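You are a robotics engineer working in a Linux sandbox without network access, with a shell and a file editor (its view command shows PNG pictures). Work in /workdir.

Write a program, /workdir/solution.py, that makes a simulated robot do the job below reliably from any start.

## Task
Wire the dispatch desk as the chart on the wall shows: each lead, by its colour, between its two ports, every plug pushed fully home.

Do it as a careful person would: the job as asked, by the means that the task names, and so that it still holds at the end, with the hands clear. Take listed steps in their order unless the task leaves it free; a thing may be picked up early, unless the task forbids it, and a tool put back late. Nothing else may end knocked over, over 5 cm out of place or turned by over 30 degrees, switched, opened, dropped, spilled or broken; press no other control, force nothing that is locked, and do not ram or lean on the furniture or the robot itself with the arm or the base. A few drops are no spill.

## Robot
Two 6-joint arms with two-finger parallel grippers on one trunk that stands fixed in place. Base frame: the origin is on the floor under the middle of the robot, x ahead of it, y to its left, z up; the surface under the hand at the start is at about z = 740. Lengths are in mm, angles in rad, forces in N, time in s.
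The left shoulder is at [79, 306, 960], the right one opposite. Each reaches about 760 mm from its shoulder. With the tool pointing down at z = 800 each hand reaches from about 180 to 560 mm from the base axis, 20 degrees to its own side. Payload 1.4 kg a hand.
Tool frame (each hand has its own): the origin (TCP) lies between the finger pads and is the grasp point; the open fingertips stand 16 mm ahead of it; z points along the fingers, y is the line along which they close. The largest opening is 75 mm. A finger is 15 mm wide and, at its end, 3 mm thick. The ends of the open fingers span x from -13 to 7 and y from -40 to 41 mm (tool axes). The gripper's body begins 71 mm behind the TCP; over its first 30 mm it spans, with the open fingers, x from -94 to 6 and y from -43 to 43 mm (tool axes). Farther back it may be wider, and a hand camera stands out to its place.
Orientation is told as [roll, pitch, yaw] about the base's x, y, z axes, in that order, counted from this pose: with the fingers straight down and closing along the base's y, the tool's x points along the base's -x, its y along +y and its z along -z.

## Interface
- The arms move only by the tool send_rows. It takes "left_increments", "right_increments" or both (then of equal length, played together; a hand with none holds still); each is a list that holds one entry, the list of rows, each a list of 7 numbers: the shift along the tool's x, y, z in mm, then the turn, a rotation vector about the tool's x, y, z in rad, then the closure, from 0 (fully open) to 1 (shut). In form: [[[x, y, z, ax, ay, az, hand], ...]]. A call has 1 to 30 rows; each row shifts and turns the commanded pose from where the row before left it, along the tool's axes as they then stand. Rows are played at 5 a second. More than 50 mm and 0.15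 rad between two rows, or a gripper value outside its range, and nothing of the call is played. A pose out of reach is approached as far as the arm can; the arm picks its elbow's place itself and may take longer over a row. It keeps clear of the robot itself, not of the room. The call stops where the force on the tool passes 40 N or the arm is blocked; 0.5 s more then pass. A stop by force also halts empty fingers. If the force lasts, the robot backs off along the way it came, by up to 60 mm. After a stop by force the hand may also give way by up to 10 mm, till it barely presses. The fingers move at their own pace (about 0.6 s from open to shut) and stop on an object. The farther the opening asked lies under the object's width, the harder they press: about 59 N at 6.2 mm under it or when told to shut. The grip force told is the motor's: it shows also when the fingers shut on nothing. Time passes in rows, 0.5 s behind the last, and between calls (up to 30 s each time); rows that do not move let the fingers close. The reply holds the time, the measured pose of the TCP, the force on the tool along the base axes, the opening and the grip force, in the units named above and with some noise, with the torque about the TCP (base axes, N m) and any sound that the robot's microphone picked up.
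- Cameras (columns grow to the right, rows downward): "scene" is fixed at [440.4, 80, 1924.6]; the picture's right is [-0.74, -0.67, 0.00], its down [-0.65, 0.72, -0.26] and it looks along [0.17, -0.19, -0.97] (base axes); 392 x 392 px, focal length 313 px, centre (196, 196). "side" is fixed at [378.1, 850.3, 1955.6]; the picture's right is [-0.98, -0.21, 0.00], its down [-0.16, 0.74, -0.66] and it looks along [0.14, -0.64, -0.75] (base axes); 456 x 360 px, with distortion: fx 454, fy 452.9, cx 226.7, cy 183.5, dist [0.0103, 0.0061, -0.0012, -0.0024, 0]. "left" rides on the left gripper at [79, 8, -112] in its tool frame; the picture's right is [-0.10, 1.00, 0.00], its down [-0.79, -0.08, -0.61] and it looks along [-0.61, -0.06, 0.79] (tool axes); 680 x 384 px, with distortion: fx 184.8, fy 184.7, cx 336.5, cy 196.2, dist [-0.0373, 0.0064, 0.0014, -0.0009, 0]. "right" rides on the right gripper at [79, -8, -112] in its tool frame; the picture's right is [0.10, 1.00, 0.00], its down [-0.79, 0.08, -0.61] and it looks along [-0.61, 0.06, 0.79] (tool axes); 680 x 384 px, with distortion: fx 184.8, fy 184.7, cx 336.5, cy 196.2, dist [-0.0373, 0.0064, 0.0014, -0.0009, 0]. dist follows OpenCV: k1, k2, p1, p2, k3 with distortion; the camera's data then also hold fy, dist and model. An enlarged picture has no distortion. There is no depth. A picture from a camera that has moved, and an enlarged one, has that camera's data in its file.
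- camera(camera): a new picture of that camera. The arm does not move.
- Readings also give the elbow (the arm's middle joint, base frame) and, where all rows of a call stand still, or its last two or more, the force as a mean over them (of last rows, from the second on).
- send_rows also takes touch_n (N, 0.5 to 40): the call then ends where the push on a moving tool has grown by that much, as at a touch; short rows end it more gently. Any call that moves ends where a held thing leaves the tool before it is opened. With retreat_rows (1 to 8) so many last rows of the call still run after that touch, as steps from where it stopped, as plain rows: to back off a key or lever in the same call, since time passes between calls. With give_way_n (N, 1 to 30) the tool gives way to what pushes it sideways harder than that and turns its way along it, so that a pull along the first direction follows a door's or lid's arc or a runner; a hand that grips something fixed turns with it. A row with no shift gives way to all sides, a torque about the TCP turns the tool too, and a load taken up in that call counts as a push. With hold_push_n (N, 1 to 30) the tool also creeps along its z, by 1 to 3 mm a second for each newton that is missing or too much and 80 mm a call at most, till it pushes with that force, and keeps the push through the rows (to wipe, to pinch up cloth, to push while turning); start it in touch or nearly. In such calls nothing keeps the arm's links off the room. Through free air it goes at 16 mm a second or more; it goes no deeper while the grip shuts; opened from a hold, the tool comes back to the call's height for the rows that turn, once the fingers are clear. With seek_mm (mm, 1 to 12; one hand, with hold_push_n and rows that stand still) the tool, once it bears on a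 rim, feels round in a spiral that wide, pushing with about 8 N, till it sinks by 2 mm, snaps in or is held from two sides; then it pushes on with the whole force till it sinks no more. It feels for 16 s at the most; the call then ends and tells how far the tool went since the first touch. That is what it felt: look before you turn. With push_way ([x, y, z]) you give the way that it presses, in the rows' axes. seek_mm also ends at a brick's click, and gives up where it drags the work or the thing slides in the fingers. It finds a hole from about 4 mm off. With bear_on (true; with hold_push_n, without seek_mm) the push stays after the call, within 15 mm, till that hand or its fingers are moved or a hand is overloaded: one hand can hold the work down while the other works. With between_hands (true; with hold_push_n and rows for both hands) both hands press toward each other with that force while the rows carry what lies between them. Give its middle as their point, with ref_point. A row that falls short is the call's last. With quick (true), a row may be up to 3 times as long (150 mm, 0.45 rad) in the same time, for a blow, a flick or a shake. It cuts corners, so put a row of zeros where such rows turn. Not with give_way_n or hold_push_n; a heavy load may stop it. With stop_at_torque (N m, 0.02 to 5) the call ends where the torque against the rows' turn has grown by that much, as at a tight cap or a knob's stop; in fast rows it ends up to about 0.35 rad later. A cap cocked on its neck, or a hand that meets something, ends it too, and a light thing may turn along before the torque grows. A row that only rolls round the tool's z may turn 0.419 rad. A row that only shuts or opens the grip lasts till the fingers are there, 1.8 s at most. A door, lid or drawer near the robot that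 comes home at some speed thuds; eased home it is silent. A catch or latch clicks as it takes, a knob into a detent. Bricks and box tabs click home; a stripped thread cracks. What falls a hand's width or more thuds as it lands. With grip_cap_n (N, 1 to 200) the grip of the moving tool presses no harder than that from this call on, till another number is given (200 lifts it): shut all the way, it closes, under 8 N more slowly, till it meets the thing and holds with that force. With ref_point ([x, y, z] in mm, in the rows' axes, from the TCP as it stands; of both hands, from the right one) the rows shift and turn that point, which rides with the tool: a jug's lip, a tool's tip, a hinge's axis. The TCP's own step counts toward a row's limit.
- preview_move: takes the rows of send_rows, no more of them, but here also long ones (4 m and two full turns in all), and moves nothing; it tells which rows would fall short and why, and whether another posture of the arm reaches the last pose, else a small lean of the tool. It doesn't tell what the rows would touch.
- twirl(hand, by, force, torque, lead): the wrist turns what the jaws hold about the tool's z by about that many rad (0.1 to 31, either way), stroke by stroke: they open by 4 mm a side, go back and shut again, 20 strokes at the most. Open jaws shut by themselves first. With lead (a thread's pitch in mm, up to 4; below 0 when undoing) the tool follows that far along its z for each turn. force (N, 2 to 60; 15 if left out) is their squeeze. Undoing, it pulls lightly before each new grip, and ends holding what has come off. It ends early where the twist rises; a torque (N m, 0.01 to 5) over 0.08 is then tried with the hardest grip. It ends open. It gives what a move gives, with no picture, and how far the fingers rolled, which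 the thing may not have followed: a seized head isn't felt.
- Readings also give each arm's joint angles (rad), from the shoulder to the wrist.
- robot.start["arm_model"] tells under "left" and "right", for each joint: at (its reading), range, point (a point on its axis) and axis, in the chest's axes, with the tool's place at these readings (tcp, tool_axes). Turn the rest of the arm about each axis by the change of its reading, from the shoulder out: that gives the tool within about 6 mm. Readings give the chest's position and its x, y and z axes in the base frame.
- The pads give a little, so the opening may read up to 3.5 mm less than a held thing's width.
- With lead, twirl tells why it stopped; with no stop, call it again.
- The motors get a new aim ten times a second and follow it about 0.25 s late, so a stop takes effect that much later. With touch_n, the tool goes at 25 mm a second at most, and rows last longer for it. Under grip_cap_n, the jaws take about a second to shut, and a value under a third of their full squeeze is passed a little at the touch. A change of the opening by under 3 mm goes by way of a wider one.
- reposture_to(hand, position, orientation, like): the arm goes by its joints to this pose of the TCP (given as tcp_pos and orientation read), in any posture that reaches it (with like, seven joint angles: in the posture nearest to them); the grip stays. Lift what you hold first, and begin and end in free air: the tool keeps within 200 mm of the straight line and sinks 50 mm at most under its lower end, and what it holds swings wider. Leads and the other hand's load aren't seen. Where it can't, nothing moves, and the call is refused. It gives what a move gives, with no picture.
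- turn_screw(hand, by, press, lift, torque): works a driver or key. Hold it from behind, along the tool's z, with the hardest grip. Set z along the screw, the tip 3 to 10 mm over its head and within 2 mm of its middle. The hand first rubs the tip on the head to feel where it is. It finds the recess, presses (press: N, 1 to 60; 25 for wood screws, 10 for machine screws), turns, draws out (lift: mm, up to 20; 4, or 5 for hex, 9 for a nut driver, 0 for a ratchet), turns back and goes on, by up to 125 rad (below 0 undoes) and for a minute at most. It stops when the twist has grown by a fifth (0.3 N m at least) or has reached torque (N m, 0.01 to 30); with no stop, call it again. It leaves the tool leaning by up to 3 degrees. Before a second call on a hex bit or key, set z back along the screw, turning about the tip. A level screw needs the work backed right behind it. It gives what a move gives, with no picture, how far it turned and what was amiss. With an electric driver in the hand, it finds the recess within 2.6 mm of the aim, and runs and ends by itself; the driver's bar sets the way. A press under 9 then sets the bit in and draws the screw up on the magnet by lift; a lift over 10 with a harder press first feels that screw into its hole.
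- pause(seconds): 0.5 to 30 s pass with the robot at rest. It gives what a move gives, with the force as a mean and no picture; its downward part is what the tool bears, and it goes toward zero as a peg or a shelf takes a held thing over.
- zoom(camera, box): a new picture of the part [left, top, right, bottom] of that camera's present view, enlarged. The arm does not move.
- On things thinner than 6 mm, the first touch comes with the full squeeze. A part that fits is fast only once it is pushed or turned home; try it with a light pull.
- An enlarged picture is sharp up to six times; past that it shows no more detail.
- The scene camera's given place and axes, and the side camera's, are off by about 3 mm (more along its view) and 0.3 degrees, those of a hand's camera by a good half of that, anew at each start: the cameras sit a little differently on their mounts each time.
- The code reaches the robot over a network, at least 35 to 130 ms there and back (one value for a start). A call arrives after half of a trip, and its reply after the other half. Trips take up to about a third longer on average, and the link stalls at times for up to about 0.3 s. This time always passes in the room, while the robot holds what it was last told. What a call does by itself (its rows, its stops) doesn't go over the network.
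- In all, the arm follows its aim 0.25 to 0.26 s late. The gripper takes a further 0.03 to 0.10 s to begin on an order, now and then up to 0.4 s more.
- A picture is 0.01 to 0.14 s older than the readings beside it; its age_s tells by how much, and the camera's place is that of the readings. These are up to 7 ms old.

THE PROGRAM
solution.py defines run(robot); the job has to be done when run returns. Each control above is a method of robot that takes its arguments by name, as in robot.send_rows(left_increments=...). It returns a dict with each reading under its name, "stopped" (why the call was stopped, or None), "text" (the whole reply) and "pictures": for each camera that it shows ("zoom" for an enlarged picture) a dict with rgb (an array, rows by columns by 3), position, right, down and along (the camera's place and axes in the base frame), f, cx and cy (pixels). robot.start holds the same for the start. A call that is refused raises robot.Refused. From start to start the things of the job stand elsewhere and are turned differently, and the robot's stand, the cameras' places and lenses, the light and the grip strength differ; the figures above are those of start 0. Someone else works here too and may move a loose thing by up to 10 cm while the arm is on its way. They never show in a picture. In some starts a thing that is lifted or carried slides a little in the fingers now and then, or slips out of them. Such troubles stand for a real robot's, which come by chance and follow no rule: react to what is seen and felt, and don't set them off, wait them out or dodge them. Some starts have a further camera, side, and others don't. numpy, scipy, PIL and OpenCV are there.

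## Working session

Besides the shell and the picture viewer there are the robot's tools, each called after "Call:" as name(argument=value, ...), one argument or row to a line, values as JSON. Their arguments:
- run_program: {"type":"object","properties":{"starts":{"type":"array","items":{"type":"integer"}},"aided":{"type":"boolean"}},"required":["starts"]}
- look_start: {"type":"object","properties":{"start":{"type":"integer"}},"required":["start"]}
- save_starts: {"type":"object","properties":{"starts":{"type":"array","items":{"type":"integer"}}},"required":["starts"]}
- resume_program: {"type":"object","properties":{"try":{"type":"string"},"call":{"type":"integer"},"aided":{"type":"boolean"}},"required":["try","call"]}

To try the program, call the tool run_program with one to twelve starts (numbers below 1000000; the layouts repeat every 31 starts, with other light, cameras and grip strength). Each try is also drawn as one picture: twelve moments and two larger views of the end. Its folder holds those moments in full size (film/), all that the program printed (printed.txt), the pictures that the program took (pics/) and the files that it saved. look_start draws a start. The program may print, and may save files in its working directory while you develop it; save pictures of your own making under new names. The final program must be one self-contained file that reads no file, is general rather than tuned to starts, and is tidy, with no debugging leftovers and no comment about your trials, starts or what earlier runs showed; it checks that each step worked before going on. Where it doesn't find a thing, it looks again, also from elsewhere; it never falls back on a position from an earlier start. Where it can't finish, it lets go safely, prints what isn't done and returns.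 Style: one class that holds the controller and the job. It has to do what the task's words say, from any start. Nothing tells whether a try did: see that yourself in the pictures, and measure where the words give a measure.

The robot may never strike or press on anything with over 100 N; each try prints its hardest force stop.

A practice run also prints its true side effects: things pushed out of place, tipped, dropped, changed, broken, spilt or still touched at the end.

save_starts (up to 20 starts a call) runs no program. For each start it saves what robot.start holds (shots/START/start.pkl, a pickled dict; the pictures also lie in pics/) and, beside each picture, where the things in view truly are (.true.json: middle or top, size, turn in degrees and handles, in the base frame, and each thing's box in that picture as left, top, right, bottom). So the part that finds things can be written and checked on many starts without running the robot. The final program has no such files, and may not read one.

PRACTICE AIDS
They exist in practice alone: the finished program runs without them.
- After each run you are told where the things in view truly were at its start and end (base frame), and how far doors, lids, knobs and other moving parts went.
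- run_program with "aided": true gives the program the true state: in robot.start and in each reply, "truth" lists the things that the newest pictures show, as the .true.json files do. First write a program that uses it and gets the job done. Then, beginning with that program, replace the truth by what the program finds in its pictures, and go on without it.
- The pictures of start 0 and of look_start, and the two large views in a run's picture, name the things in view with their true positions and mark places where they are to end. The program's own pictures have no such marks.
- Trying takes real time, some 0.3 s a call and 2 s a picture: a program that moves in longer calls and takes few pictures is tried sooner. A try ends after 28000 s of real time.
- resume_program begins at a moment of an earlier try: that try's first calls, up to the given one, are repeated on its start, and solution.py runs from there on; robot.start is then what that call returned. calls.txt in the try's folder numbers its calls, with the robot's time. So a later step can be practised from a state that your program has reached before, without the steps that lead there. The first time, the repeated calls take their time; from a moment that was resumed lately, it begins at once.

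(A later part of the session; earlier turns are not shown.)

View /workdir/view/a.png

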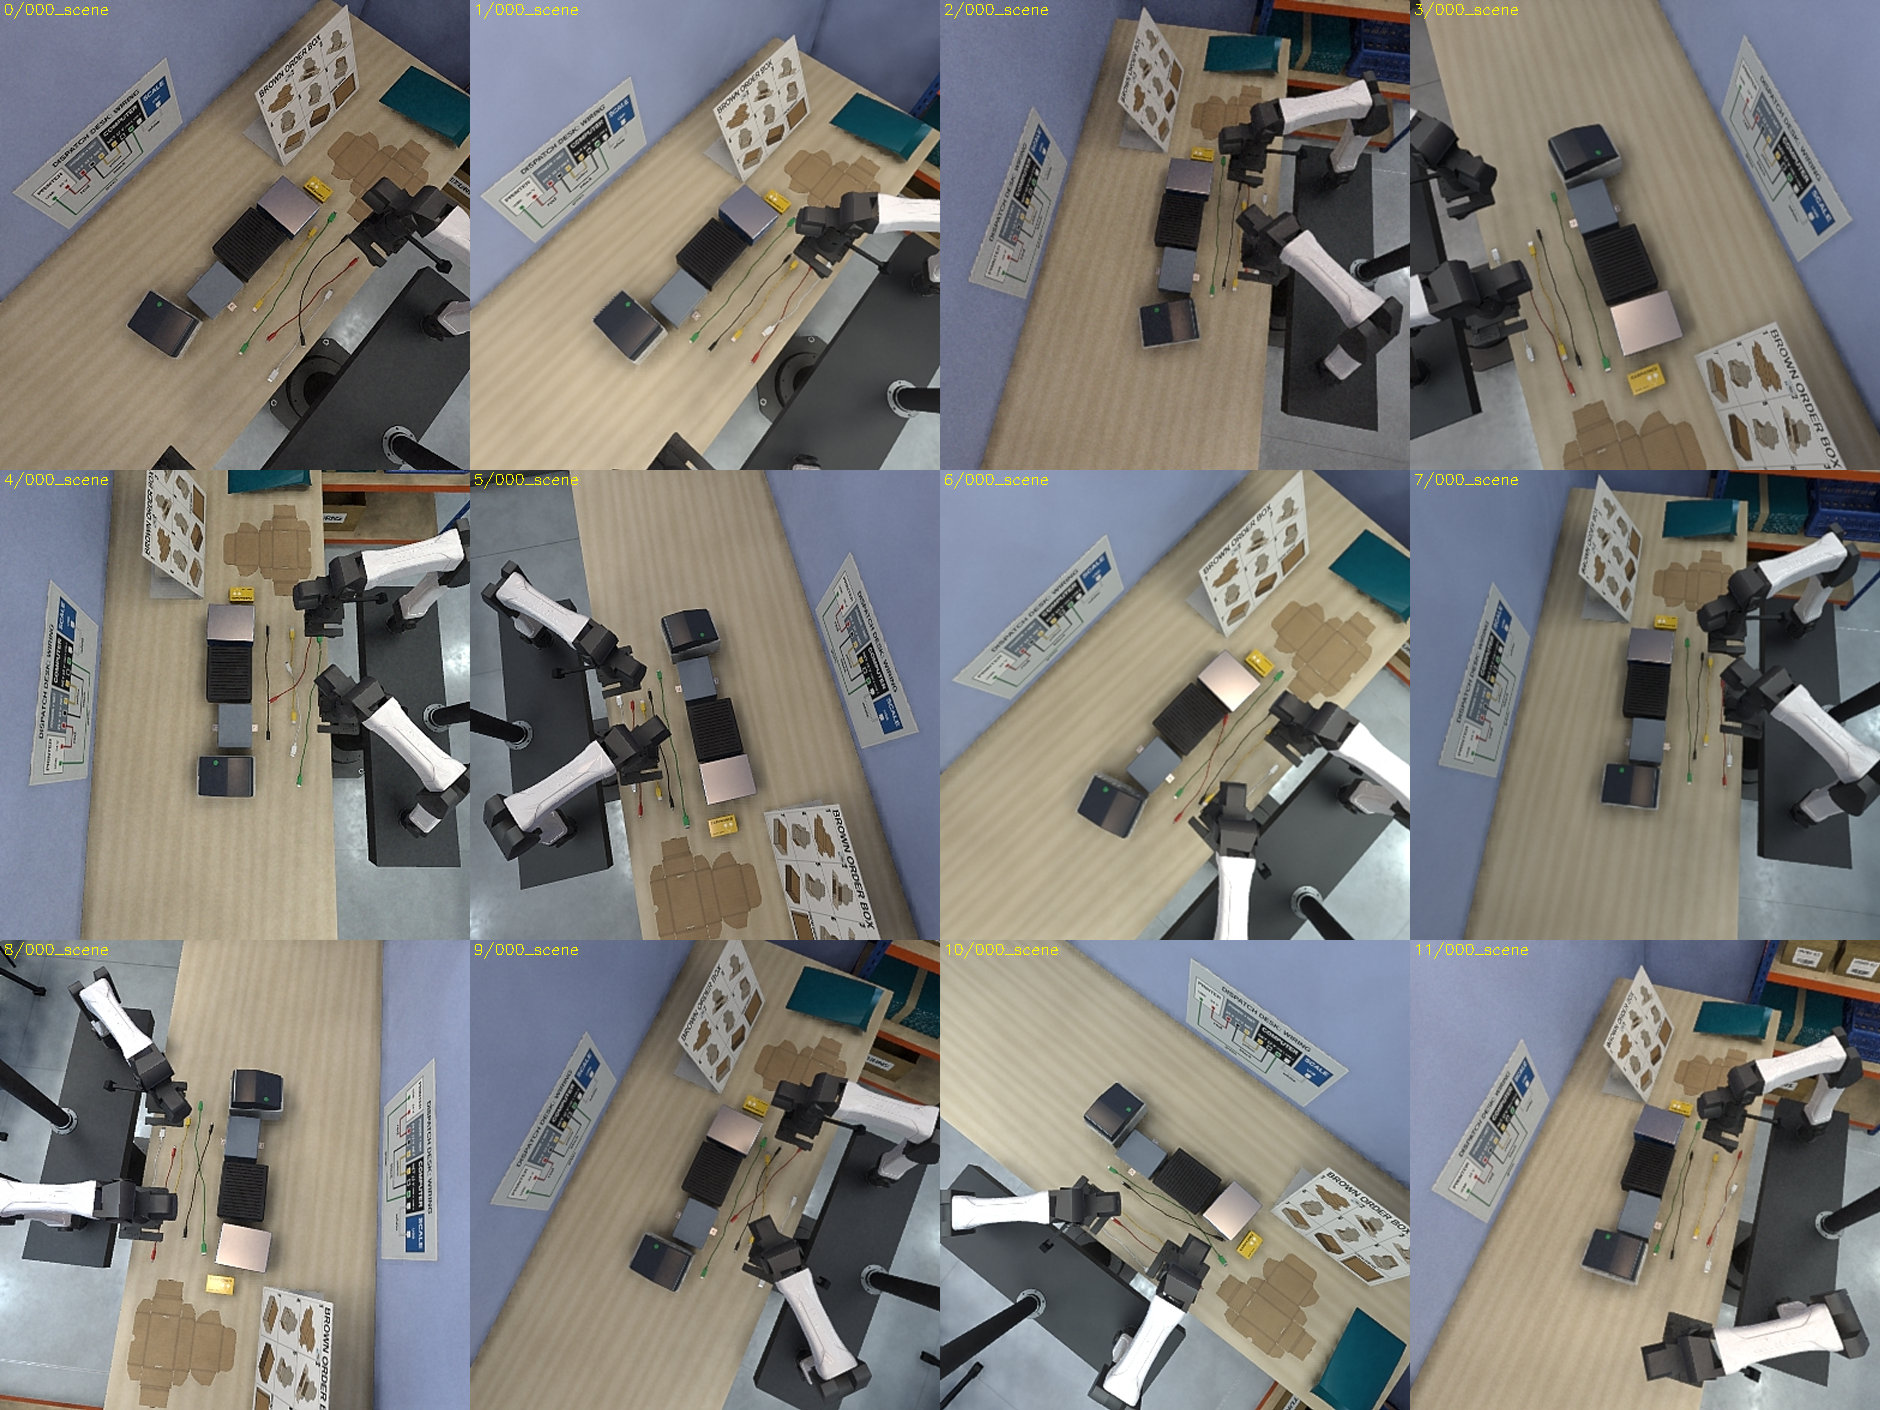

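View /workdir/view/b.png

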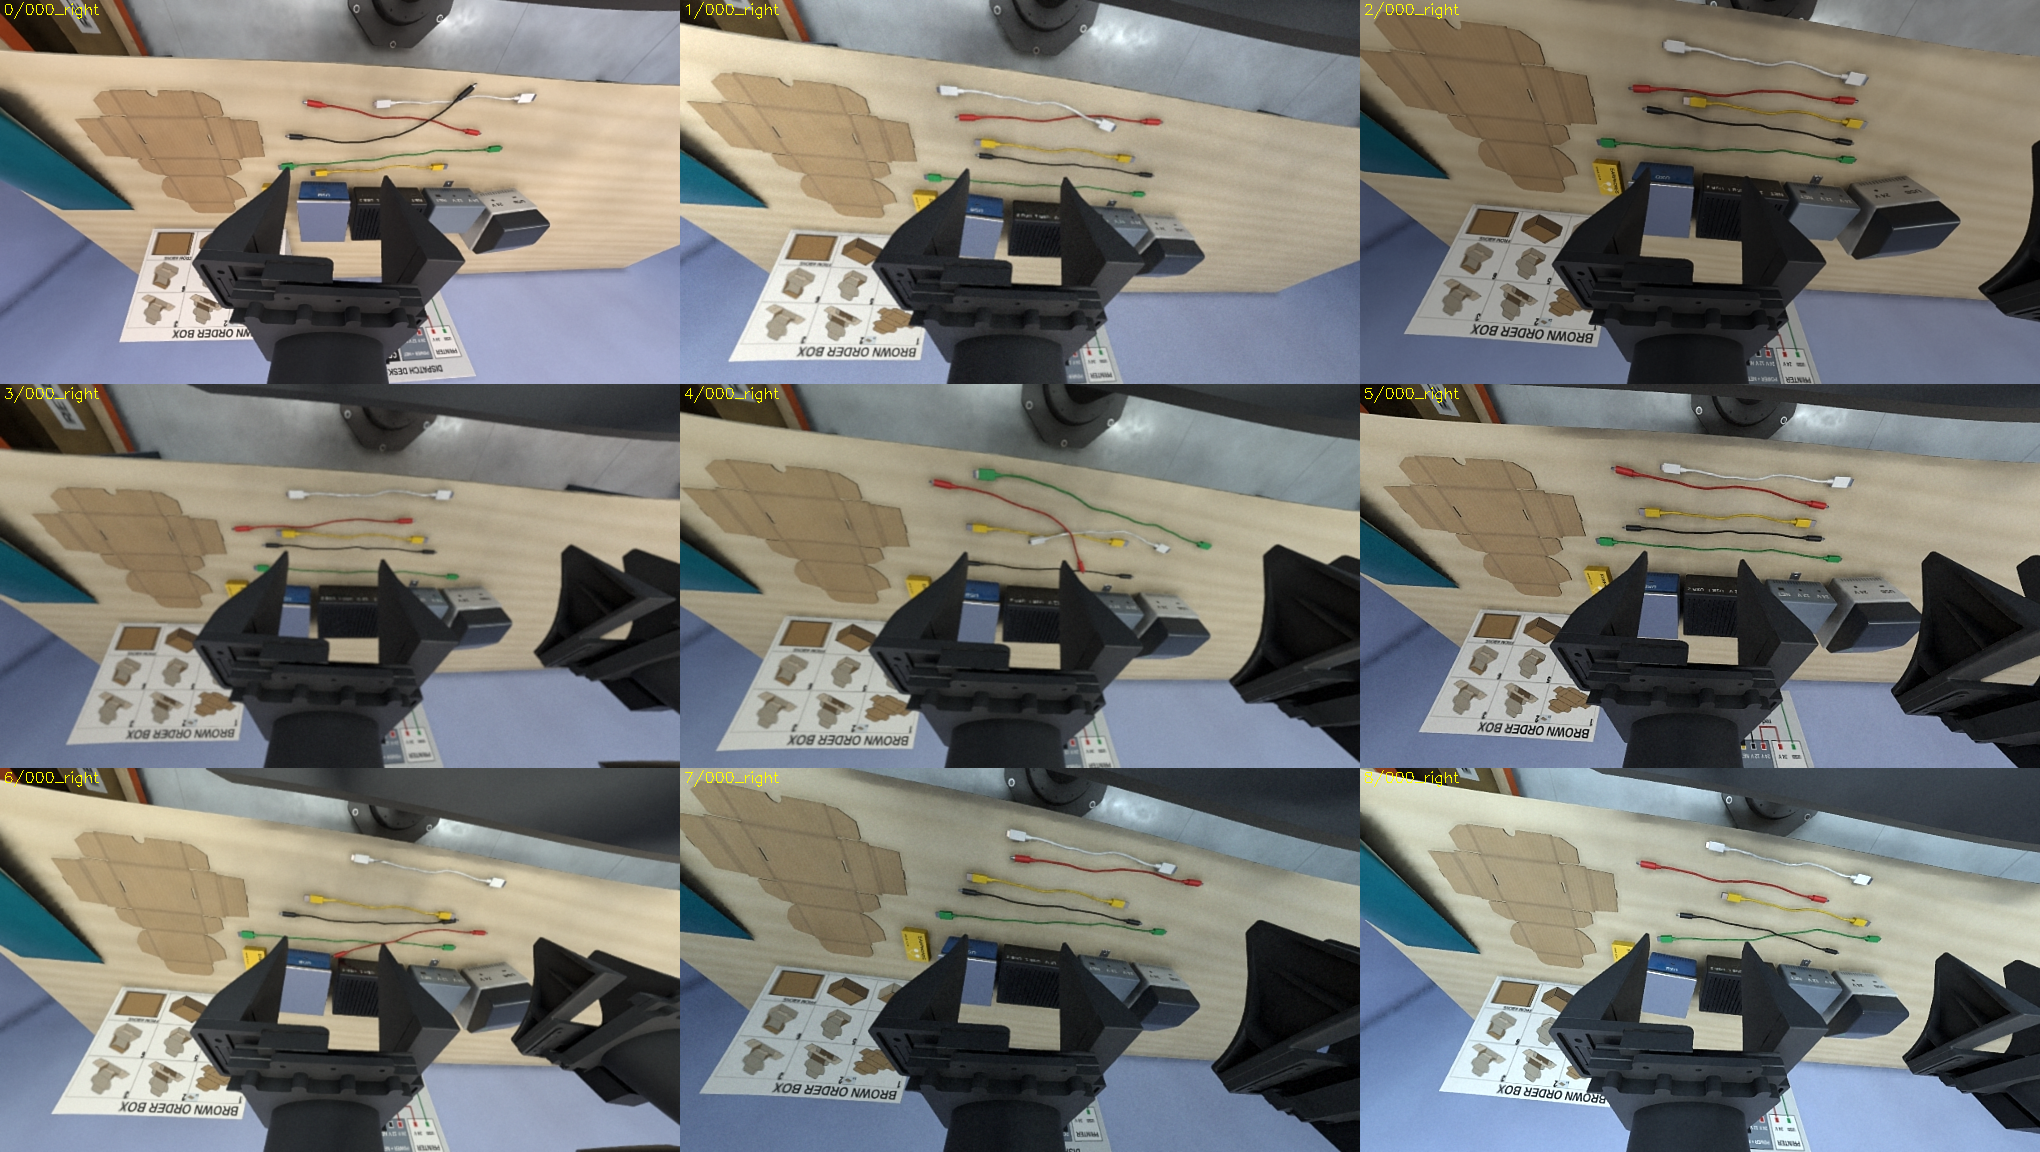

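```bash
cd /workdir; cat > tools/summ.py <<'E'
import json,glob,pickle
for s in range(31):
    T={}
    for f in glob.glob(f'shots/{s}/pics/*.true.json'):
        for t in json.load(open(f))['things']:
            T[(t['name'],tuple(t['centre']))]=t
    st=pickle.load(open(f'shots/{s}/start.pkl','rb'))
    print(s,'side' in st['pictures'],st['left_tcp_pos'],st['right_tcp_pos'],st['pictures']['scene']['position'],st['pictures']['right']['f'],st['chest position'])
    print('    ',' '.join('%s(%d,%d,%d|%d/%d/%d)'%(k[0][0],*k[1],t['yaw'],t['tilt'],t['size'][0]) for k,t in sorted(T.items()) if 'plug' in k[0]), {k[0] for k in T if 'plug' not in k[0] and 'lead' not in k[0] and 'brown' not in k[0]} or '')
E
python3 tools/summ.py
cat > solution.py <<'E'
import numpy as np
def run(robot):
    p=robot.start['pictures']['scene']
    def proj(p,X):
        d=np.array(X)-p['position']
        z=d@p['along']
        return p['cx']+p['f']*(d@p['right'])/z, p['cy']+p['f']*(d@p['down'])/z
    r=robot.zoom(camera='scene',box=[0,30,170,200])
    print(r['text']); print({k:(v.shape if k=='rgb' else v) for k,v in r['pictures']['zoom'].items()})
    r=robot.zoom(camera='scene',box=[100,130,320,350])
    r=robot.zoom(camera='right',box=[280,160,440,250])
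    print(r['text']); print({k:(v.shape if k=='rgb' else v) for k,v in r['pictures']['zoom'].items()})
    r=robot.zoom(camera='right',box=[410,160,560,260])
    print({k:(v.shape if k=='rgb' else v) for k,v in r['pictures']['zoom'].items()})
    r=robot.zoom(camera='right',box=[420,70,550,180])
    print({k:(v.shape if k=='rgb' else v) for k,v in r['pictures']['zoom'].items()})
    r=robot.send_rows(right_increments=[[[0,20,5,0,0,0,0]]*5])
    print(r['text']); print(r.keys(), r['pictures'].keys())
    print(r.get('truth'))
    r=robot.camera(camera='right')
    print(r['text']); print(r.keys(), r['pictures'].keys())
    print(r.get('truth'))
    r=robot.preview_move(right_increments=[[[-300,200,100,0,0,0,0]]])
    print(r['text'])
E
```

```text
0 True [300.8, 395.0, 988.1] [305.0, -308.3, 1024.1] [ 440.4   80.  1924.6] 184.8 [0.1, 0.1, 959.9]
     b(284,-44,746|50/88/12) b(385,-379,746|177/90/12) g(399,90,745|7/90/14) g(460,-406,745|-173/90/17) r(317,-337,746|173/90/12) r(360,12,746|-7/90/12) w(285,87,745|5/90/17) w(311,-201,745|-175/90/14) y(452,-33,746|4/90/14) y(475,-327,746|-176/90/14) 
1 True [250.7, 470.8, 1033.0] [306.7, -124.6, 989.2] [ 354.1  309.6 1874.7] 184.8 [0.1, 0.0, 960.0]
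     b(405,-159,746|179/90/12) b(411,212,746|-1/90/12) g(469,227,745|0/90/14) g(472,-273,745|-180/90/17) r(295,155,746|5/90/12) r(331,-195,746|-174/90/12) w(289,-222,745|-177/90/14) w(313,65,746|-12/88/17) y(376,-157,746|180/90/14) y(376,137,746|0/90/14) 
2 True [267.1, 60.0, 990.3] [332.4, -211.7, 989.3] [ 486.4  306.5 1869.9] 184.8 [0.0, 0.1, 959.9]
     b(348,-292,746|178/90/12) b(363,80,746|-2/90/12) g(399,110,745|2/90/14) g(421,-390,745|-178/90/17) r(292,38,746|4/90/12) r(315,-313,746|-176/90/12) w(252,-256,745|179/90/14) w(259,33,745|-1/90/17) y(325,-218,746|180/90/14) y(326,77,746|0/90/14) {'postal scale'}
3 True [272.9, 4.4, 990.8] [285.1, -272.3, 1016.6] [ 545.4 -505.4 1875. ] 184.8 [0.1, 0.0, 960.1]
     b(407,-396,746|180/90/12) b(407,-24,746|0/90/12) g(471,-427,745|179/90/17) g(479,73,745|-1/90/14) r(335,-104,746|6/90/12) r(369,-454,746|-174/90/12) w(276,-43,745|4/90/17) w(294,-333,745|-176/90/14) y(376,-357,746|180/90/14) y(376,-63,746|0/90/14) {'thermal printer'}
4 True [272.5, 2.2, 989.8] [304.6, -250.4, 989.8] [ 580.7  130.4 1904.7] 184.8 [-0.0, 0.0, 960.0]
     b(462,-320,746|180/90/12) b(463,52,746|0/90/12) g(280,-294,745|-176/90/17) g(360,197,745|-8/90/14) r(303,-370,746|175/90/12) r(445,-72,746|-56/91/12) w(378,98,745|-13/90/17) w(390,-185,747|-159/89/14) y(376,-307,746|-180/90/14) y(376,-12,746|0/90/14) 
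5 True [268.2, 55.2, 990.3] [288.2, -168.9, 989.6] [ 474.5 -295.1 1909.6] 184.8 [-0.1, 0.0, 960.2]
     b(357,74,746|1/90/12) b(360,-298,746|-179/90/12) g(395,-361,745|179/90/17) g(402,138,745|-1/90/14) r(259,-298,746|170/90/12) r(291,51,746|-5/90/12) w(250,-216,745|176/90/14) w(250,74,745|2/90/17) y(326,-257,746|-180/90/14) y(326,38,746|0/90/14) {'small computer'}
6 True [272.9, -5.2, 990.1] [284.0, -274.2, 1030.5] [ 505.4  -46.5 1947.1] 184.8 [-0.0, 0.1, 960.0]
     b(338,5,746|14/90/12) b(367,-364,746|-180/90/12) g(406,36,745|3/90/14) g(429,-463,745|-177/90/17) r(356,96,746|4/90/12) r(459,-237,746|-153/90/12) w(239,-224,745|179/90/14) w(242,66,745|-1/90/17) y(325,-13,746|2/90/14) y(326,-307,746|180/90/14) 
7 True [256.6, 91.1, 1019.5] [301.5, -142.1, 1020.6] [ 504.3  346.3 1872. ] 184.8 [0.1, 0.0, 960.2]
     b(357,-226,746|179/90/12) b(361,146,746|-1/90/12) g(374,222,745|5/90/14) g(417,-276,745|-175/90/17) r(258,221,746|4/90/12) r(279,-130,746|-176/90/12) w(244,-144,745|-180/90/14) w(244,146,745|0/90/17) y(326,-207,746|180/90/14) y(326,87,746|0/90/14) {'postal scale'}
8 True [273.0, 5.3, 991.0] [277.3, -280.7, 1023.4] [ 546.4 -344.4 1901.4] 184.8 [-0.1, -0.0, 959.9]
     b(371,-302,746|-179/90/12) b(411,67,746|-6/90/12) g(363,146,745|3/90/14) g(438,-344,745|-171/90/17) r(279,-384,746|178/90/12) r(293,-33,746|-2/90/12) w(232,-259,745|178/90/14) w(243,30,745|-2/90/17) y(316,-210,746|178/90/14) y(327,85,746|-2/90/14) 
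9 True [265.3, 63.3, 990.1] [331.2, -276.3, 1015.7] [ 490.1   78.1 1923.8] 184.8 [0.1, 0.1, 959.9]
     b(364,86,746|1/90/12) b(366,-282,746|168/90/12) g(426,-287,745|179/90/17) g(430,213,745|-1/90/14) r(295,-326,746|162/90/12) r(412,6,746|-20/90/12) w(240,154,745|1/90/17) w(247,-136,745|-179/90/14) y(326,45,746|1/90/14) y(391,-241,748|-158/87/14) 
10 True [273.6, 9.1, 990.6] [286.5, -271.4, 1027.9] [ 445.  -172.7 1933.7] 184.8 [0.0, 0.2, 960.0]
     b(410,10,746|1/90/12) b(460,-356,746|-165/88/12) g(407,-408,745|164/90/17) g(423,80,745|4/90/14) r(291,-391,746|180/90/12) r(291,-40,746|0/90/12) w(226,-229,745|174/90/14) w(254,59,745|-6/90/17) y(326,-307,746|180/90/14) y(326,-13,746|0/90/14) 
11 True [273.8, 446.0, 987.7] [305.5, -132.2, 988.7] [ 410.2  418.7 1857.6] 184.8 [-0.1, -0.0, 959.8]
     b(386,206,746|4/90/12) b(415,-164,746|-176/90/12) g(421,-297,745|178/90/17) g(439,203,745|-2/90/14) r(243,-221,746|173/90/12) r(279,127,746|-7/88/12) w(238,-82,745|167/88/14) w(267,205,745|-1/90/17) y(327,-183,746|180/90/14) y(328,112,746|0/90/14) {'small computer'}
12 True [315.1, 113.8, 989.3] [251.7, -478.5, 988.2] [ 148.6 -279.3 2243.7] 184.8 [0.0, 0.2, 960.0]
     b(314,188,746|15/90/12) b(407,-172,746|-165/90/12) g(457,154,745|2/90/14) g(478,-345,745|-177/90/17) r(276,164,746|1/90/12) r(280,-188,746|180/90/12) w(285,-252,745|175/90/14) w(302,37,745|-3/90/17) y(461,-253,747|171/88/14) y(490,41,746|-2/90/14) 
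13 True [255.5, 95.7, 1010.5] [307.7, -129.4, 989.1] [ 577.   321.7 1901.5] 184.8 [-0.0, 0.1, 960.0]
     b(395,-254,746|177/90/12) b(486,105,746|-14/90/12) g(441,187,745|-2/90/14) g(465,-309,745|-177/90/17) r(328,141,746|1/90/12) r(336,-211,746|-179/90/12) w(293,148,745|4/90/17) w(314,-141,745|-176/90/14) y(376,-157,746|-180/90/14) y(376,138,746|0/90/14) 
14 True [270.7, 40.5, 990.6] [303.4, -294.7, 989.7] [ 554.6   37.5 1925.1] 184.8 [-0.0, 0.1, 960.1]
     b(244,-277,746|118/88/12) b(332,25,746|24/89/12) g(360,-404,745|177/90/17) g(363,94,745|-5/90/14) r(295,-336,746|-180/90/12) r(295,16,746|0/90/12) w(261,-32,745|1/90/17) w(265,-322,745|-179/90/14) y(326,-307,746|180/90/14) y(326,-13,746|1/90/14) {'postal scale'}
15 True [263.1, 75.5, 1015.4] [306.6, -130.8, 989.1] [ 549.9  293.7 1895.3] 184.8 [-0.0, -0.0, 960.1]
     b(420,-164,746|175/90/12) b(451,206,746|-5/90/12) g(474,-358,745|-177/90/17) g(492,137,746|-15/90/14) r(344,102,746|0/90/12) r(346,-249,746|-180/90/12) w(281,96,745|4/90/17) w(303,-193,745|-176/90/14) y(376,-207,746|-180/90/14) y(376,88,746|0/90/14) 
16 True [300.6, 394.0, 987.8] [316.6, -234.9, 1030.7] [ 335.   383.1 2218.9] 184.8 [-0.0, 0.0, 960.1]
     b(407,-346,746|180/90/12) b(407,26,746|1/90/12) g(417,191,745|6/90/14) g(493,-302,746|-166/88/17) r(455,-22,747|3/87/12) r(480,-371,746|-179/90/12) w(400,86,745|17/90/17) w(488,-189,745|-167/90/14) y(377,-10,746|0/90/14) y(378,-305,746|-180/90/14) {'postal scale'}
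17 True [284.0, 177.6, 1015.6] [316.1, -109.4, 988.6] [ 545.8  262.2 1903.6] 184.8 [0.1, 0.1, 960.2]
     b(407,-193,746|-180/90/12) b(407,178,746|0/90/12) g(350,378,745|3/90/14) g(378,-121,745|-177/90/17) r(283,-83,746|178/90/12) r(292,268,746|-2/90/12) w(229,-160,745|178/90/14) w(237,130,745|-2/90/17) y(326,-157,746|180/90/14) y(326,137,746|0/90/14) {'postal scale'}
18 True [308.4, 126.3, 989.8] [309.9, -122.4, 989.5] [ 537.5 -338.8 1851.6] 184.8 [-0.1, -0.1, 959.9]
     b(340,-172,746|180/90/12) b(342,199,746|0/90/12) g(353,268,745|4/90/14) g(390,-230,745|-176/90/17) r(269,221,746|5/90/12) r(296,-130,746|-176/90/12) w(230,-193,745|173/90/14) w(248,96,745|0/90/17) y(407,-121,746|178/90/14) y(417,174,746|-2/90/14) {'postal scale'}
19 True [301.2, 141.2, 990.1] [264.1, -71.5, 988.9] [ 351.9 -255.2 1874.5] 184.8 [0.0, 0.2, 960.1]
     b(407,-196,746|180/90/12) b(407,176,746|0/90/12) g(439,-262,745|180/90/17) g(439,238,745|0/90/14) r(330,-149,746|180/90/12) r(333,203,746|0/90/12) w(281,208,745|1/90/17) w(287,-82,745|-179/90/14) y(375,178,746|1/90/14) y(379,-117,746|-179/90/14) 
20 True [288.1, 421.8, 986.3] [332.0, -212.1, 989.0] [ 582.6   92.1 1930.4] 184.8 [0.0, -0.1, 959.9]
     b(388,-188,746|160/89/12) b(448,177,746|-4/90/12) g(359,151,745|10/90/14) g(448,-341,745|-170/90/17) r(331,61,746|2/90/12) r(343,-291,746|-178/90/12) w(286,-232,745|178/90/14) w(299,57,745|-2/90/17) y(376,-257,746|-180/90/14) y(388,37,747|-6/88/14) {'postal scale'}
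21 True [273.3, 9.7, 990.5] [290.6, -266.8, 1029.3] [ 435.4 -217.3 1923.5] 184.8 [-0.0, -0.0, 960.0]
     b(358,123,746|10/90/12) b(448,-237,746|-158/90/12) g(395,111,745|3/90/14) g(421,-388,745|-176/90/17) r(239,28,746|-1/90/12) r(276,-320,746|-174/90/12) w(240,-333,745|177/90/14) w(259,-44,745|-7/89/17) y(326,-307,746|180/90/14) y(326,-13,746|0/90/14) 
22 True [289.9, 423.0, 988.6] [287.7, -169.6, 1030.3] [ 558.7  241.4 1907.2] 184.8 [-0.1, 0.0, 960.0]
     b(411,-213,746|167/88/12) b(479,153,746|-8/90/12) g(363,139,745|10/90/14) g(447,-354,745|-171/90/17) r(272,-220,746|170/89/12) r(312,128,746|-8/90/12) w(302,-298,745|-174/90/14) w(311,-11,746|-11/88/17) y(376,-257,746|180/90/14) y(399,37,747|-11/88/14) {'small computer'}
23 True [261.2, 81.6, 989.9] [308.1, -126.0, 989.4] [ 604.   153.5 1919.1] 184.8 [-0.1, -0.0, 959.9]
     b(339,158,746|7/90/12) b(423,-197,746|177/90/12) g(382,243,745|12/90/14) g(489,-245,745|-168/90/17) r(321,-279,746|178/90/12) r(332,72,746|-1/90/12) w(292,104,745|1/90/17) w(298,-186,745|-179/90/14) y(367,87,747|1/88/14) y(376,-208,746|-180/90/14) 
24 True [269.5, 37.0, 989.6] [318.9, -232.4, 989.5] [ 563.6  160.3 1905.7] 184.8 [0.0, 0.1, 960.0]
     b(354,130,746|1/90/12) b(359,-241,746|-179/90/12) g(387,225,745|4/90/14) g(423,-273,745|-176/90/17) r(234,-295,746|175/90/12) r(279,51,746|-18/89/12) w(239,134,745|1/90/17) w(272,-153,745|-174/90/14) y(326,-257,746|180/90/14) y(326,37,746|0/90/14) 
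25 True [272.0, -18.8, 990.4] [292.9, -360.5, 989.9] [ 594.3  -20.1 1919.2] 184.8 [0.1, -0.0, 960.0]
     b(288,-307,746|-179/90/12) b(294,64,746|-1/90/12) g(455,147,745|0/90/14) g(456,-353,745|-180/90/17) r(343,-281,746|157/90/12) r(407,61,746|6/90/12) w(288,-403,745|176/90/14) w(311,-114,745|-3/90/17) y(342,-69,746|17/90/14) y(376,-359,746|178/90/14) 
26 True [268.3, 52.9, 990.2] [312.6, -239.9, 989.3] [ 423.4  328.7 1857. ] 184.8 [0.1, 0.1, 959.9]
     b(320,176,746|8/90/12) b(372,-192,746|-172/90/12) g(369,-361,745|176/90/17) g(406,138,745|-4/90/14) r(418,-23,746|2/90/12) r(431,-374,746|-178/90/12) w(229,-293,745|178/90/14) w(238,-4,745|-2/90/17) y(326,-257,746|-180/90/14) y(326,38,746|0/90/14) 
27 True [301.1, 395.6, 988.4] [274.2, -283.7, 989.9] [ 297.8   85.3 1913.4] 184.8 [0.1, -0.1, 960.1]
     b(383,28,746|2/90/12) b(397,-343,746|-178/90/12) g(302,-319,745|176/90/17) g(337,179,745|-4/90/14) r(343,-313,746|180/90/12) r(345,39,746|0/90/12) w(296,-251,745|178/90/14) w(304,39,745|-2/90/17) y(455,8,746|4/90/14) y(478,-286,746|-176/90/14) 
28 True [270.5, 40.3, 1011.7] [344.4, -284.0, 989.7] [ 506.3  288.9 1854.3] 184.8 [0.0, -0.2, 960.2]
     b(398,-29,746|24/90/12) b(409,-391,746|171/90/12) g(457,-368,745|177/90/17) g(487,131,745|-4/90/14) r(331,-352,746|179/90/12) r(337,-1,746|-1/90/12) w(278,-286,745|178/90/14) w(288,4,745|-2/90/17) y(376,-307,746|180/90/14) y(376,-13,746|0/90/14) 
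29 True [262.8, 72.9, 1025.3] [285.1, -174.1, 989.5] [ 461.3  275.8 1899.3] 184.8 [0.0, -0.1, 960.0]
     b(354,203,746|13/90/12) b(464,-150,746|-167/90/12) g(399,144,745|7/90/14) g(435,-353,745|-176/90/17) r(269,166,746|10/90/12) r(291,-184,746|-177/90/12) w(243,68,745|5/90/17) w(248,-221,745|177/90/14) y(326,-207,746|-180/90/14) y(326,88,746|0/90/14) 
30 True [269.8, 43.8, 990.2] [305.2, -250.5, 1028.3] [ 450.2  104.3 1919.8] 184.8 [-0.1, -0.0, 959.9]
     b(408,29,746|4/90/12) b(433,-342,746|-176/90/12) g(348,252,745|7/90/14) g(406,-244,745|-173/90/17) r(286,171,746|2/90/12) r(301,-181,746|-178/90/12) w(249,39,745|0/90/17) w(251,-251,745|-180/90/14) y(326,-257,746|180/90/14) y(326,37,746|0/90/14) 
```

Call:
run_program(
  starts=[0],
  aided=true,
)

```text
start 0: the program ran to its end; ended at 2 s after 8 calls; force stops 0; side effects: none; picture: runs/003_start0/film.png
truly, at the start (base frame, mm): white lead middle [298.0, -57.0, 743.0]; white plug middle [285.0, 87.0, 745.0], turned 5.0 degrees; white plug middle [311.0, -201.0, 745.0], turned -175.0 degrees; red lead middle [338.0, -163.0, 743.0]; red plug middle [360.0, 12.0, 746.0], turned -7.0 degrees; red plug middle [317.0, -337.0, 746.0], turned 173.0 degrees; yellow lead middle [463.0, -180.0, 743.0]; yellow plug middle [452.0, -33.0, 746.0], turned 4.0 degrees; yellow plug middle [475.0, -327.0, 746.0], turned -176.0 degrees; black lead middle [371.0, -199.0, 744.0]; black plug middle [284.0, -44.0, 746.0], turned 50.0 degrees; black plug middle [385.0, -379.0, 746.0], turned 177.0 degrees; green lead middle [430.0, -157.0, 742.0]; green plug middle [399.0, 90.0, 745.0], turned 7.0 degrees; green plug middle [460.0, -406.0, 745.0], turned -173.0 degrees; brown order box left inner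 wall middle [395.0, -480.0, 741.0], turned to -0.0 degrees (shut 90.0, open 0.0)
truly, at the end (base frame, mm): white lead middle [298.0, -57.0, 743.0]; white plug middle [285.0, 87.0, 745.0], turned 5.0 degrees; white plug middle [311.0, -201.0, 745.0], turned -175.0 degrees; red lead middle [338.0, -163.0, 743.0]; red plug middle [360.0, 12.0, 746.0], turned -7.0 degrees; red plug middle [317.0, -337.0, 746.0], turned 173.0 degrees; yellow lead middle [463.0, -180.0, 743.0]; yellow plug middle [452.0, -33.0, 746.0], turned 4.0 degrees; yellow plug middle [475.0, -327.0, 746.0], turned -176.0 degrees; black lead middle [371.0, -199.0, 744.0]; black plug middle [284.0, -44.0, 746.0], turned 50.0 degrees; black plug middle [385.0, -379.0, 746.0], turned 177.0 degrees; green lead middle [430.0, -157.0, 742.0]; green plug middle [399.0, 90.0, 745.0], turned 7.0 degrees; green plug middle [460.0, -406.0, 745.0], turned -173.0 degrees; small computer middle [595.0, -150.0, 776.0], turned -90.0 degrees
truly, parts that move: brown order box left inner wall turns from 90 (shut) to 0 (open) degrees: -0 at the start, -0 to -0 on the way, -0 at the end
.0, -181.0, 745.0], [287.0, 66.0, 745.0]], 'top_z': 745.0}, {'name': 'white plug', 'centre': [285.0, 87.0, 745.0], 'size': [17.0, 10.0, 47.0], 'yaw': 5.0, 'tilt': 90, 'foot_top_z': [740.0, 750.0]}, {'name': 'white plug', 'centre': [311.0, -201.0, 745.0], 'size': [14.0, 10.0, 44.0], 'yaw': -175.0, 'tilt': 90, 'foot_top_z': [740.0, 750.0]}, {'name': 'red lead', 'centre': [338.0, -163.0, 743.0], 'corners': [[319.0, -316.0, 746.0], [319.0, -316.0, 746.0], [358.0, -10.0, 746.0], [358.0, -10.0, 746.0]], 'top_z': 746.0}, {'name': 'red plug', 'centre': [360.0, 12.0, 746.0], 'size': [12.0, 12.0, 48.0], 'yaw': -7.0, 'tilt': 90, 'foot_top_z':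 [739.0, 753.0]}, {'name': 'red plug', 'centre': [317.0, -337.0, 746.0], 'size': [12.0, 12.0, 48.0], 'yaw': 173.0, 'tilt': 90, 'foot_top_z': [739.0, 753.0]}, {'name': 'yellow lead', 'centre': [463.0, -180.0, 743.0], 'corners': [[454.0, -56.0, 746.0], [473.0, -304.0, 746.0], [473.0, -304.0, 746.0], [454.0, -56.0, 746.0]], 'top_z': 746.0}, {'name': 'yellow plug', 'centre': [452.0, -33.0, 746.0], 'size': [14.0, 12.0, 51.0], 'yaw': 4.0, 'tilt': 90, 'foot_top_z': [740.0, 752.0]}, {'name': 'yellow plug', 'centre': [475.0, -327.0, 746.0], 'size': [14.0, 12.0, 51.0], 'yaw': -176.0, 'tilt': 90, 'foot_top_z': [740.0, 752.0]}, {'name': 'black lead', 'centre': [371.0, -199.0, 744.0], 'corners': [[300.0, -58.0, 747.0], [386.0, -357.0, 746.0], [386.0, -357.0, 746.0], [300.0, -58.0, 747.0]], 'top_z': 747.0}, {'name': 'black plug', 'centre': [284.0, -44.0, 746.0], 'size': [12.0, 12.0, 48.0], 'yaw': 50.0, 'tilt': 88, 'foot_top_z': [738.0, 755.0]}, {'name': 'black plug', 'centre': [385.0, -379.0, 746.0], 'size': [12.0, 12.0, 48.0], 'yaw': 177.0, 'tilt': 90, 'foot_top_z': [738.0, 754.0]}, {'name': 'green lead', 'centre': [430.0, -157.0, 742.0], 'corners': [[402.0, 70.0, 745.0], [457.0, -385.0, 745.0], [457.0, -385.0, 745.0], [402.0, 70.0, 745.0]], 'top_z': 745.0}, {'name': 'green plug', 'centre': [399.0, 90.0, 745.0], 'size': [14.0, 10.0, 44.0], 'yaw': 7.0, 'tilt': 90, 'foot_top_z': [740.0, 750.0]}, {'name': 'green plug', 'centre': [460.0, -406.0, 745.0], 'size': [17.0, 10.0, 47.0], 'yaw': -173.0, 'tilt': 90, 'foot_top_z': [740.0, 750.0]}, {'name': 'small computer', 'centre': [595.0, -150.0, 776.0], 'size': [180.0, 150.0, 72.0], 'yaw': -90.0, 'tilt': 0, 'foot_top_z': [740.0, 812.0]}]
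right hand would fall short: row 1 (row 1: joint 4 at its end (1 is at the shoulder); short by 209.0 mm and 0.0 rad; no clear posture reaches the last pose from here)
```

```bash
cd /workdir; ls -R runs/003_start0; cut -c1-700 runs/003_start0/printed.txt; cat runs/003_start0/calls.txt; python3 tools/mont.py view/a.png 3 1.5 runs/003_start0/pics/*zoom*.png
```

```text
runs/003_start0:
calls.txt
film
film.png
pics
printed.txt
solution.py

runs/003_start0/film:
00_0s.png
01_0s.png
02_0s.png
03_0s.png
04_0s.png
05_0s.png
06_2s.png
07_2s.png
08_2s.png
09_2s.png
10_2s.png
11_2s.png

runs/003_start0/pics:
000_left.json
000_left.png
000_right.json
000_right.png
000_scene.json
000_scene.png
000_side.json
000_side.png
001_zoom.json
001_zoom.png
002_zoom.json
002_zoom.png
003_zoom.json
003_zoom.png
004_zoom.json
004_zoom.png
005_zoom.json
005_zoom.png
007_right.json
007_right.png
2.31 times; it has an f, cx and cy of its own
{'position': array([ 440.4,   80. , 1924.6]), 'right': array([-0.741 , -0.6715,  0.    ]), 'down': array([-0.6492,  0.7165, -0.2554]), 'along': array([ 0.1715, -0.1892, -0.9668]), 'f': 722.7, 'cx': 452.0, 'cy': 382.8, 'age_s': 0.05, 'rgb': (392, 392, 3)}
4.20 times; it has an f, cx and cy of its own
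{'position': array([ 226.7, -317.1, 1136.3]), 'right': array([-0.1054,  0.9944,  0.0062]), 'down': array([0.7898, 0.0799, 0.6081]), 'along': array([ 0.6043,  0.069 , -0.7938]), 'f': 776.6, 'cx': 238.4, 'cy': 155.1, 'age_s': 0.044, 'rgb': (385, 680, 3)}
{'position': array([ 226.7, -317.1, 1136.3]), 'right': array([-0.1054,  0.9944,  0.0062]), 'down': array([0.7898, 0.0799, 0.6081]), 'along': array([ 0.6043,  0.069 , -0.7938]), 'f': 677.7, 'cx': -226.5, 'cy': 141.0, 'age_s': 0.041, 'rgb': (385, 680, 3)}
{'position': array([ 226.7, -317.1, 1136.3]), 'right': array([-0.1054,  0.9944,  0.0062]), 'down': array([0.7898, 0.0799, 0.6081]), 'along': array([ 0.6043,  0.069 , -0.7938]), 'f': 605.2, 'cx': -168.1, 'cy': 438.6, 'age_s': 0.037, 'rgb': (385, 680, 3)}
t: 2.2
left_tcp_pos: [300.8, 395.1, 988.1]
left_orientation: [0.012, 0.003, 0.003]
left_wrist_force: [-0.1, -0.7, -0.9]
left_torque: [-0.02, -0.01, 0.03]
left_opening: 75.1
left_grip_force: 0.0
left_joint angles: [-0.316, 0.106, 0.0, 1.682, 1.353, 1.583, -0.312]
left_elbow: [105.0, 314.8, 1222.9]
right_tcp_pos: [304.0, -208.3, 1001.0]
right_orientation: [0.01, 0.002, 0.01]
right_wrist_force: [-1.5, -1.3, -0.5]
right_torque: [0.01, 0.0, 0.03]
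right_opening: 75.1
right_grip_force: 0.0
right_joint angles: [0.304, 0.117, 0.0, 1.62, 1.405, 1.56, 0.293]
right_elbow: [108.1, -284.9, 1221.9]
right joints allow a turn about the tool's z of: [1.745, -2.443]
chest position: [0.1, 0.1, 959.9]
chest axes: [[1.0, 0.0, 0.0], [0.0, 1.0, 0.0], [0.0, 0.0, 1.0]]
dict_keys(['stopped', 'text', 't', 'left_tcp_pos', 'left_orientation', 'left_wrist_force', 'left_torque', 'left_opening', 'left_grip_force', 'left_joint angles', 'left_elbow', 'right_tcp_pos', 'right_orientation', 'right_wrist_force', 'right_torque', 'right_opening', 'right_grip_force', 'right_joint angles', 'right_elbow', "right joints allow a turn about the tool's z of", 'chest position', 'chest axes', 'truth', 'pictures']) dict_keys([])
[{'name': 'white lead', 'centre': [298.0, -57.0, 743.0], 'corners': [[287.0, 66.0, 745.0], [310.0, -181.0, 745.0], [310.0, -181.0, 745.0], [287.0, 66.0, 745.0]], 'top_z': 745.0}, {'name': 'white plug', 'centre': [285.0, 87.0, 745.0], 'size': [17.0, 10.0, 47.0], 'yaw': 5.0, 'tilt': 90, 'foot_top_z': [740.0, 750.0]}, {'name': 'white plug', 'centre': [311.0, -201.0, 745.0], 'size': [14.0, 10.0, 44.0], 'yaw': -175.0, 'tilt': 90, 'foot_top_z': [740.0, 750.0]}, {'name': 'red lead', 'centre': [338.0, -163.0, 743.0], 'corners': [[319.0, -316.0, 746.0], [319.0, -316.0, 746.0], [358.0, -10.0, 746.0], [358.0, -10.0, 746.0]], 'top_z': 746.0}, {'name': 'red plug', 'centre': [360.0, 12.0, 746.0], 'size': 
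taken
dict_keys(['stopped', 'text', 'taken', 'truth', 'pictures']) dict_keys(['right'])
[{'name': 'white lead', 'centre': [298.0, -57.0, 743.0], 'corners': [[287.0, 66.0, 745.0], [310.0, -181.0, 745.0], [310.0, -181.0, 745.0], [287.0, 66.0, 745.0]], 'top_z': 745.0}, {'name': 'white plug', 'centre': [285.0, 87.0, 745.0], 'size': [17.0, 10.0, 47.0], 'yaw': 5.0, 'tilt': 90, 'foot_top_z': [740.0, 750.0]}, {'name': 'white plug', 'centre': [311.0, -201.0, 745.0], 'size': [14.0, 10.0, 44.0], 'yaw': -175.0, 'tilt': 90, 'foot_top_z': [740.0, 750.0]}, {'name': 'red lead', 'centre': [338.0, -163.0, 743.0], 'corners': [[319.0, -316.0, 746.0], [319.0, -316.0, 746.0], [358.0, -10.0, 746.0], [358.0, -10.0, 746.0]], 'top_z': 746.0}, {'name': 'red plug', 'centre': [360.0, 12.0, 746.0], 'size': 
right hand would fall short: row 1 (row 1: joint 4 at its end (1 is at the shoulder); short by 209.0 mm and 0.0 rad; no clear posture reaches the last pose from here)
1 0.1 s zoom
2 0.2 s zoom
3 0.3 s zoom
4 0.4 s zoom
5 0.6 s zoom
6 2.2 s send_rows
7 2.3 s camera
8 2.4 s preview_move
```

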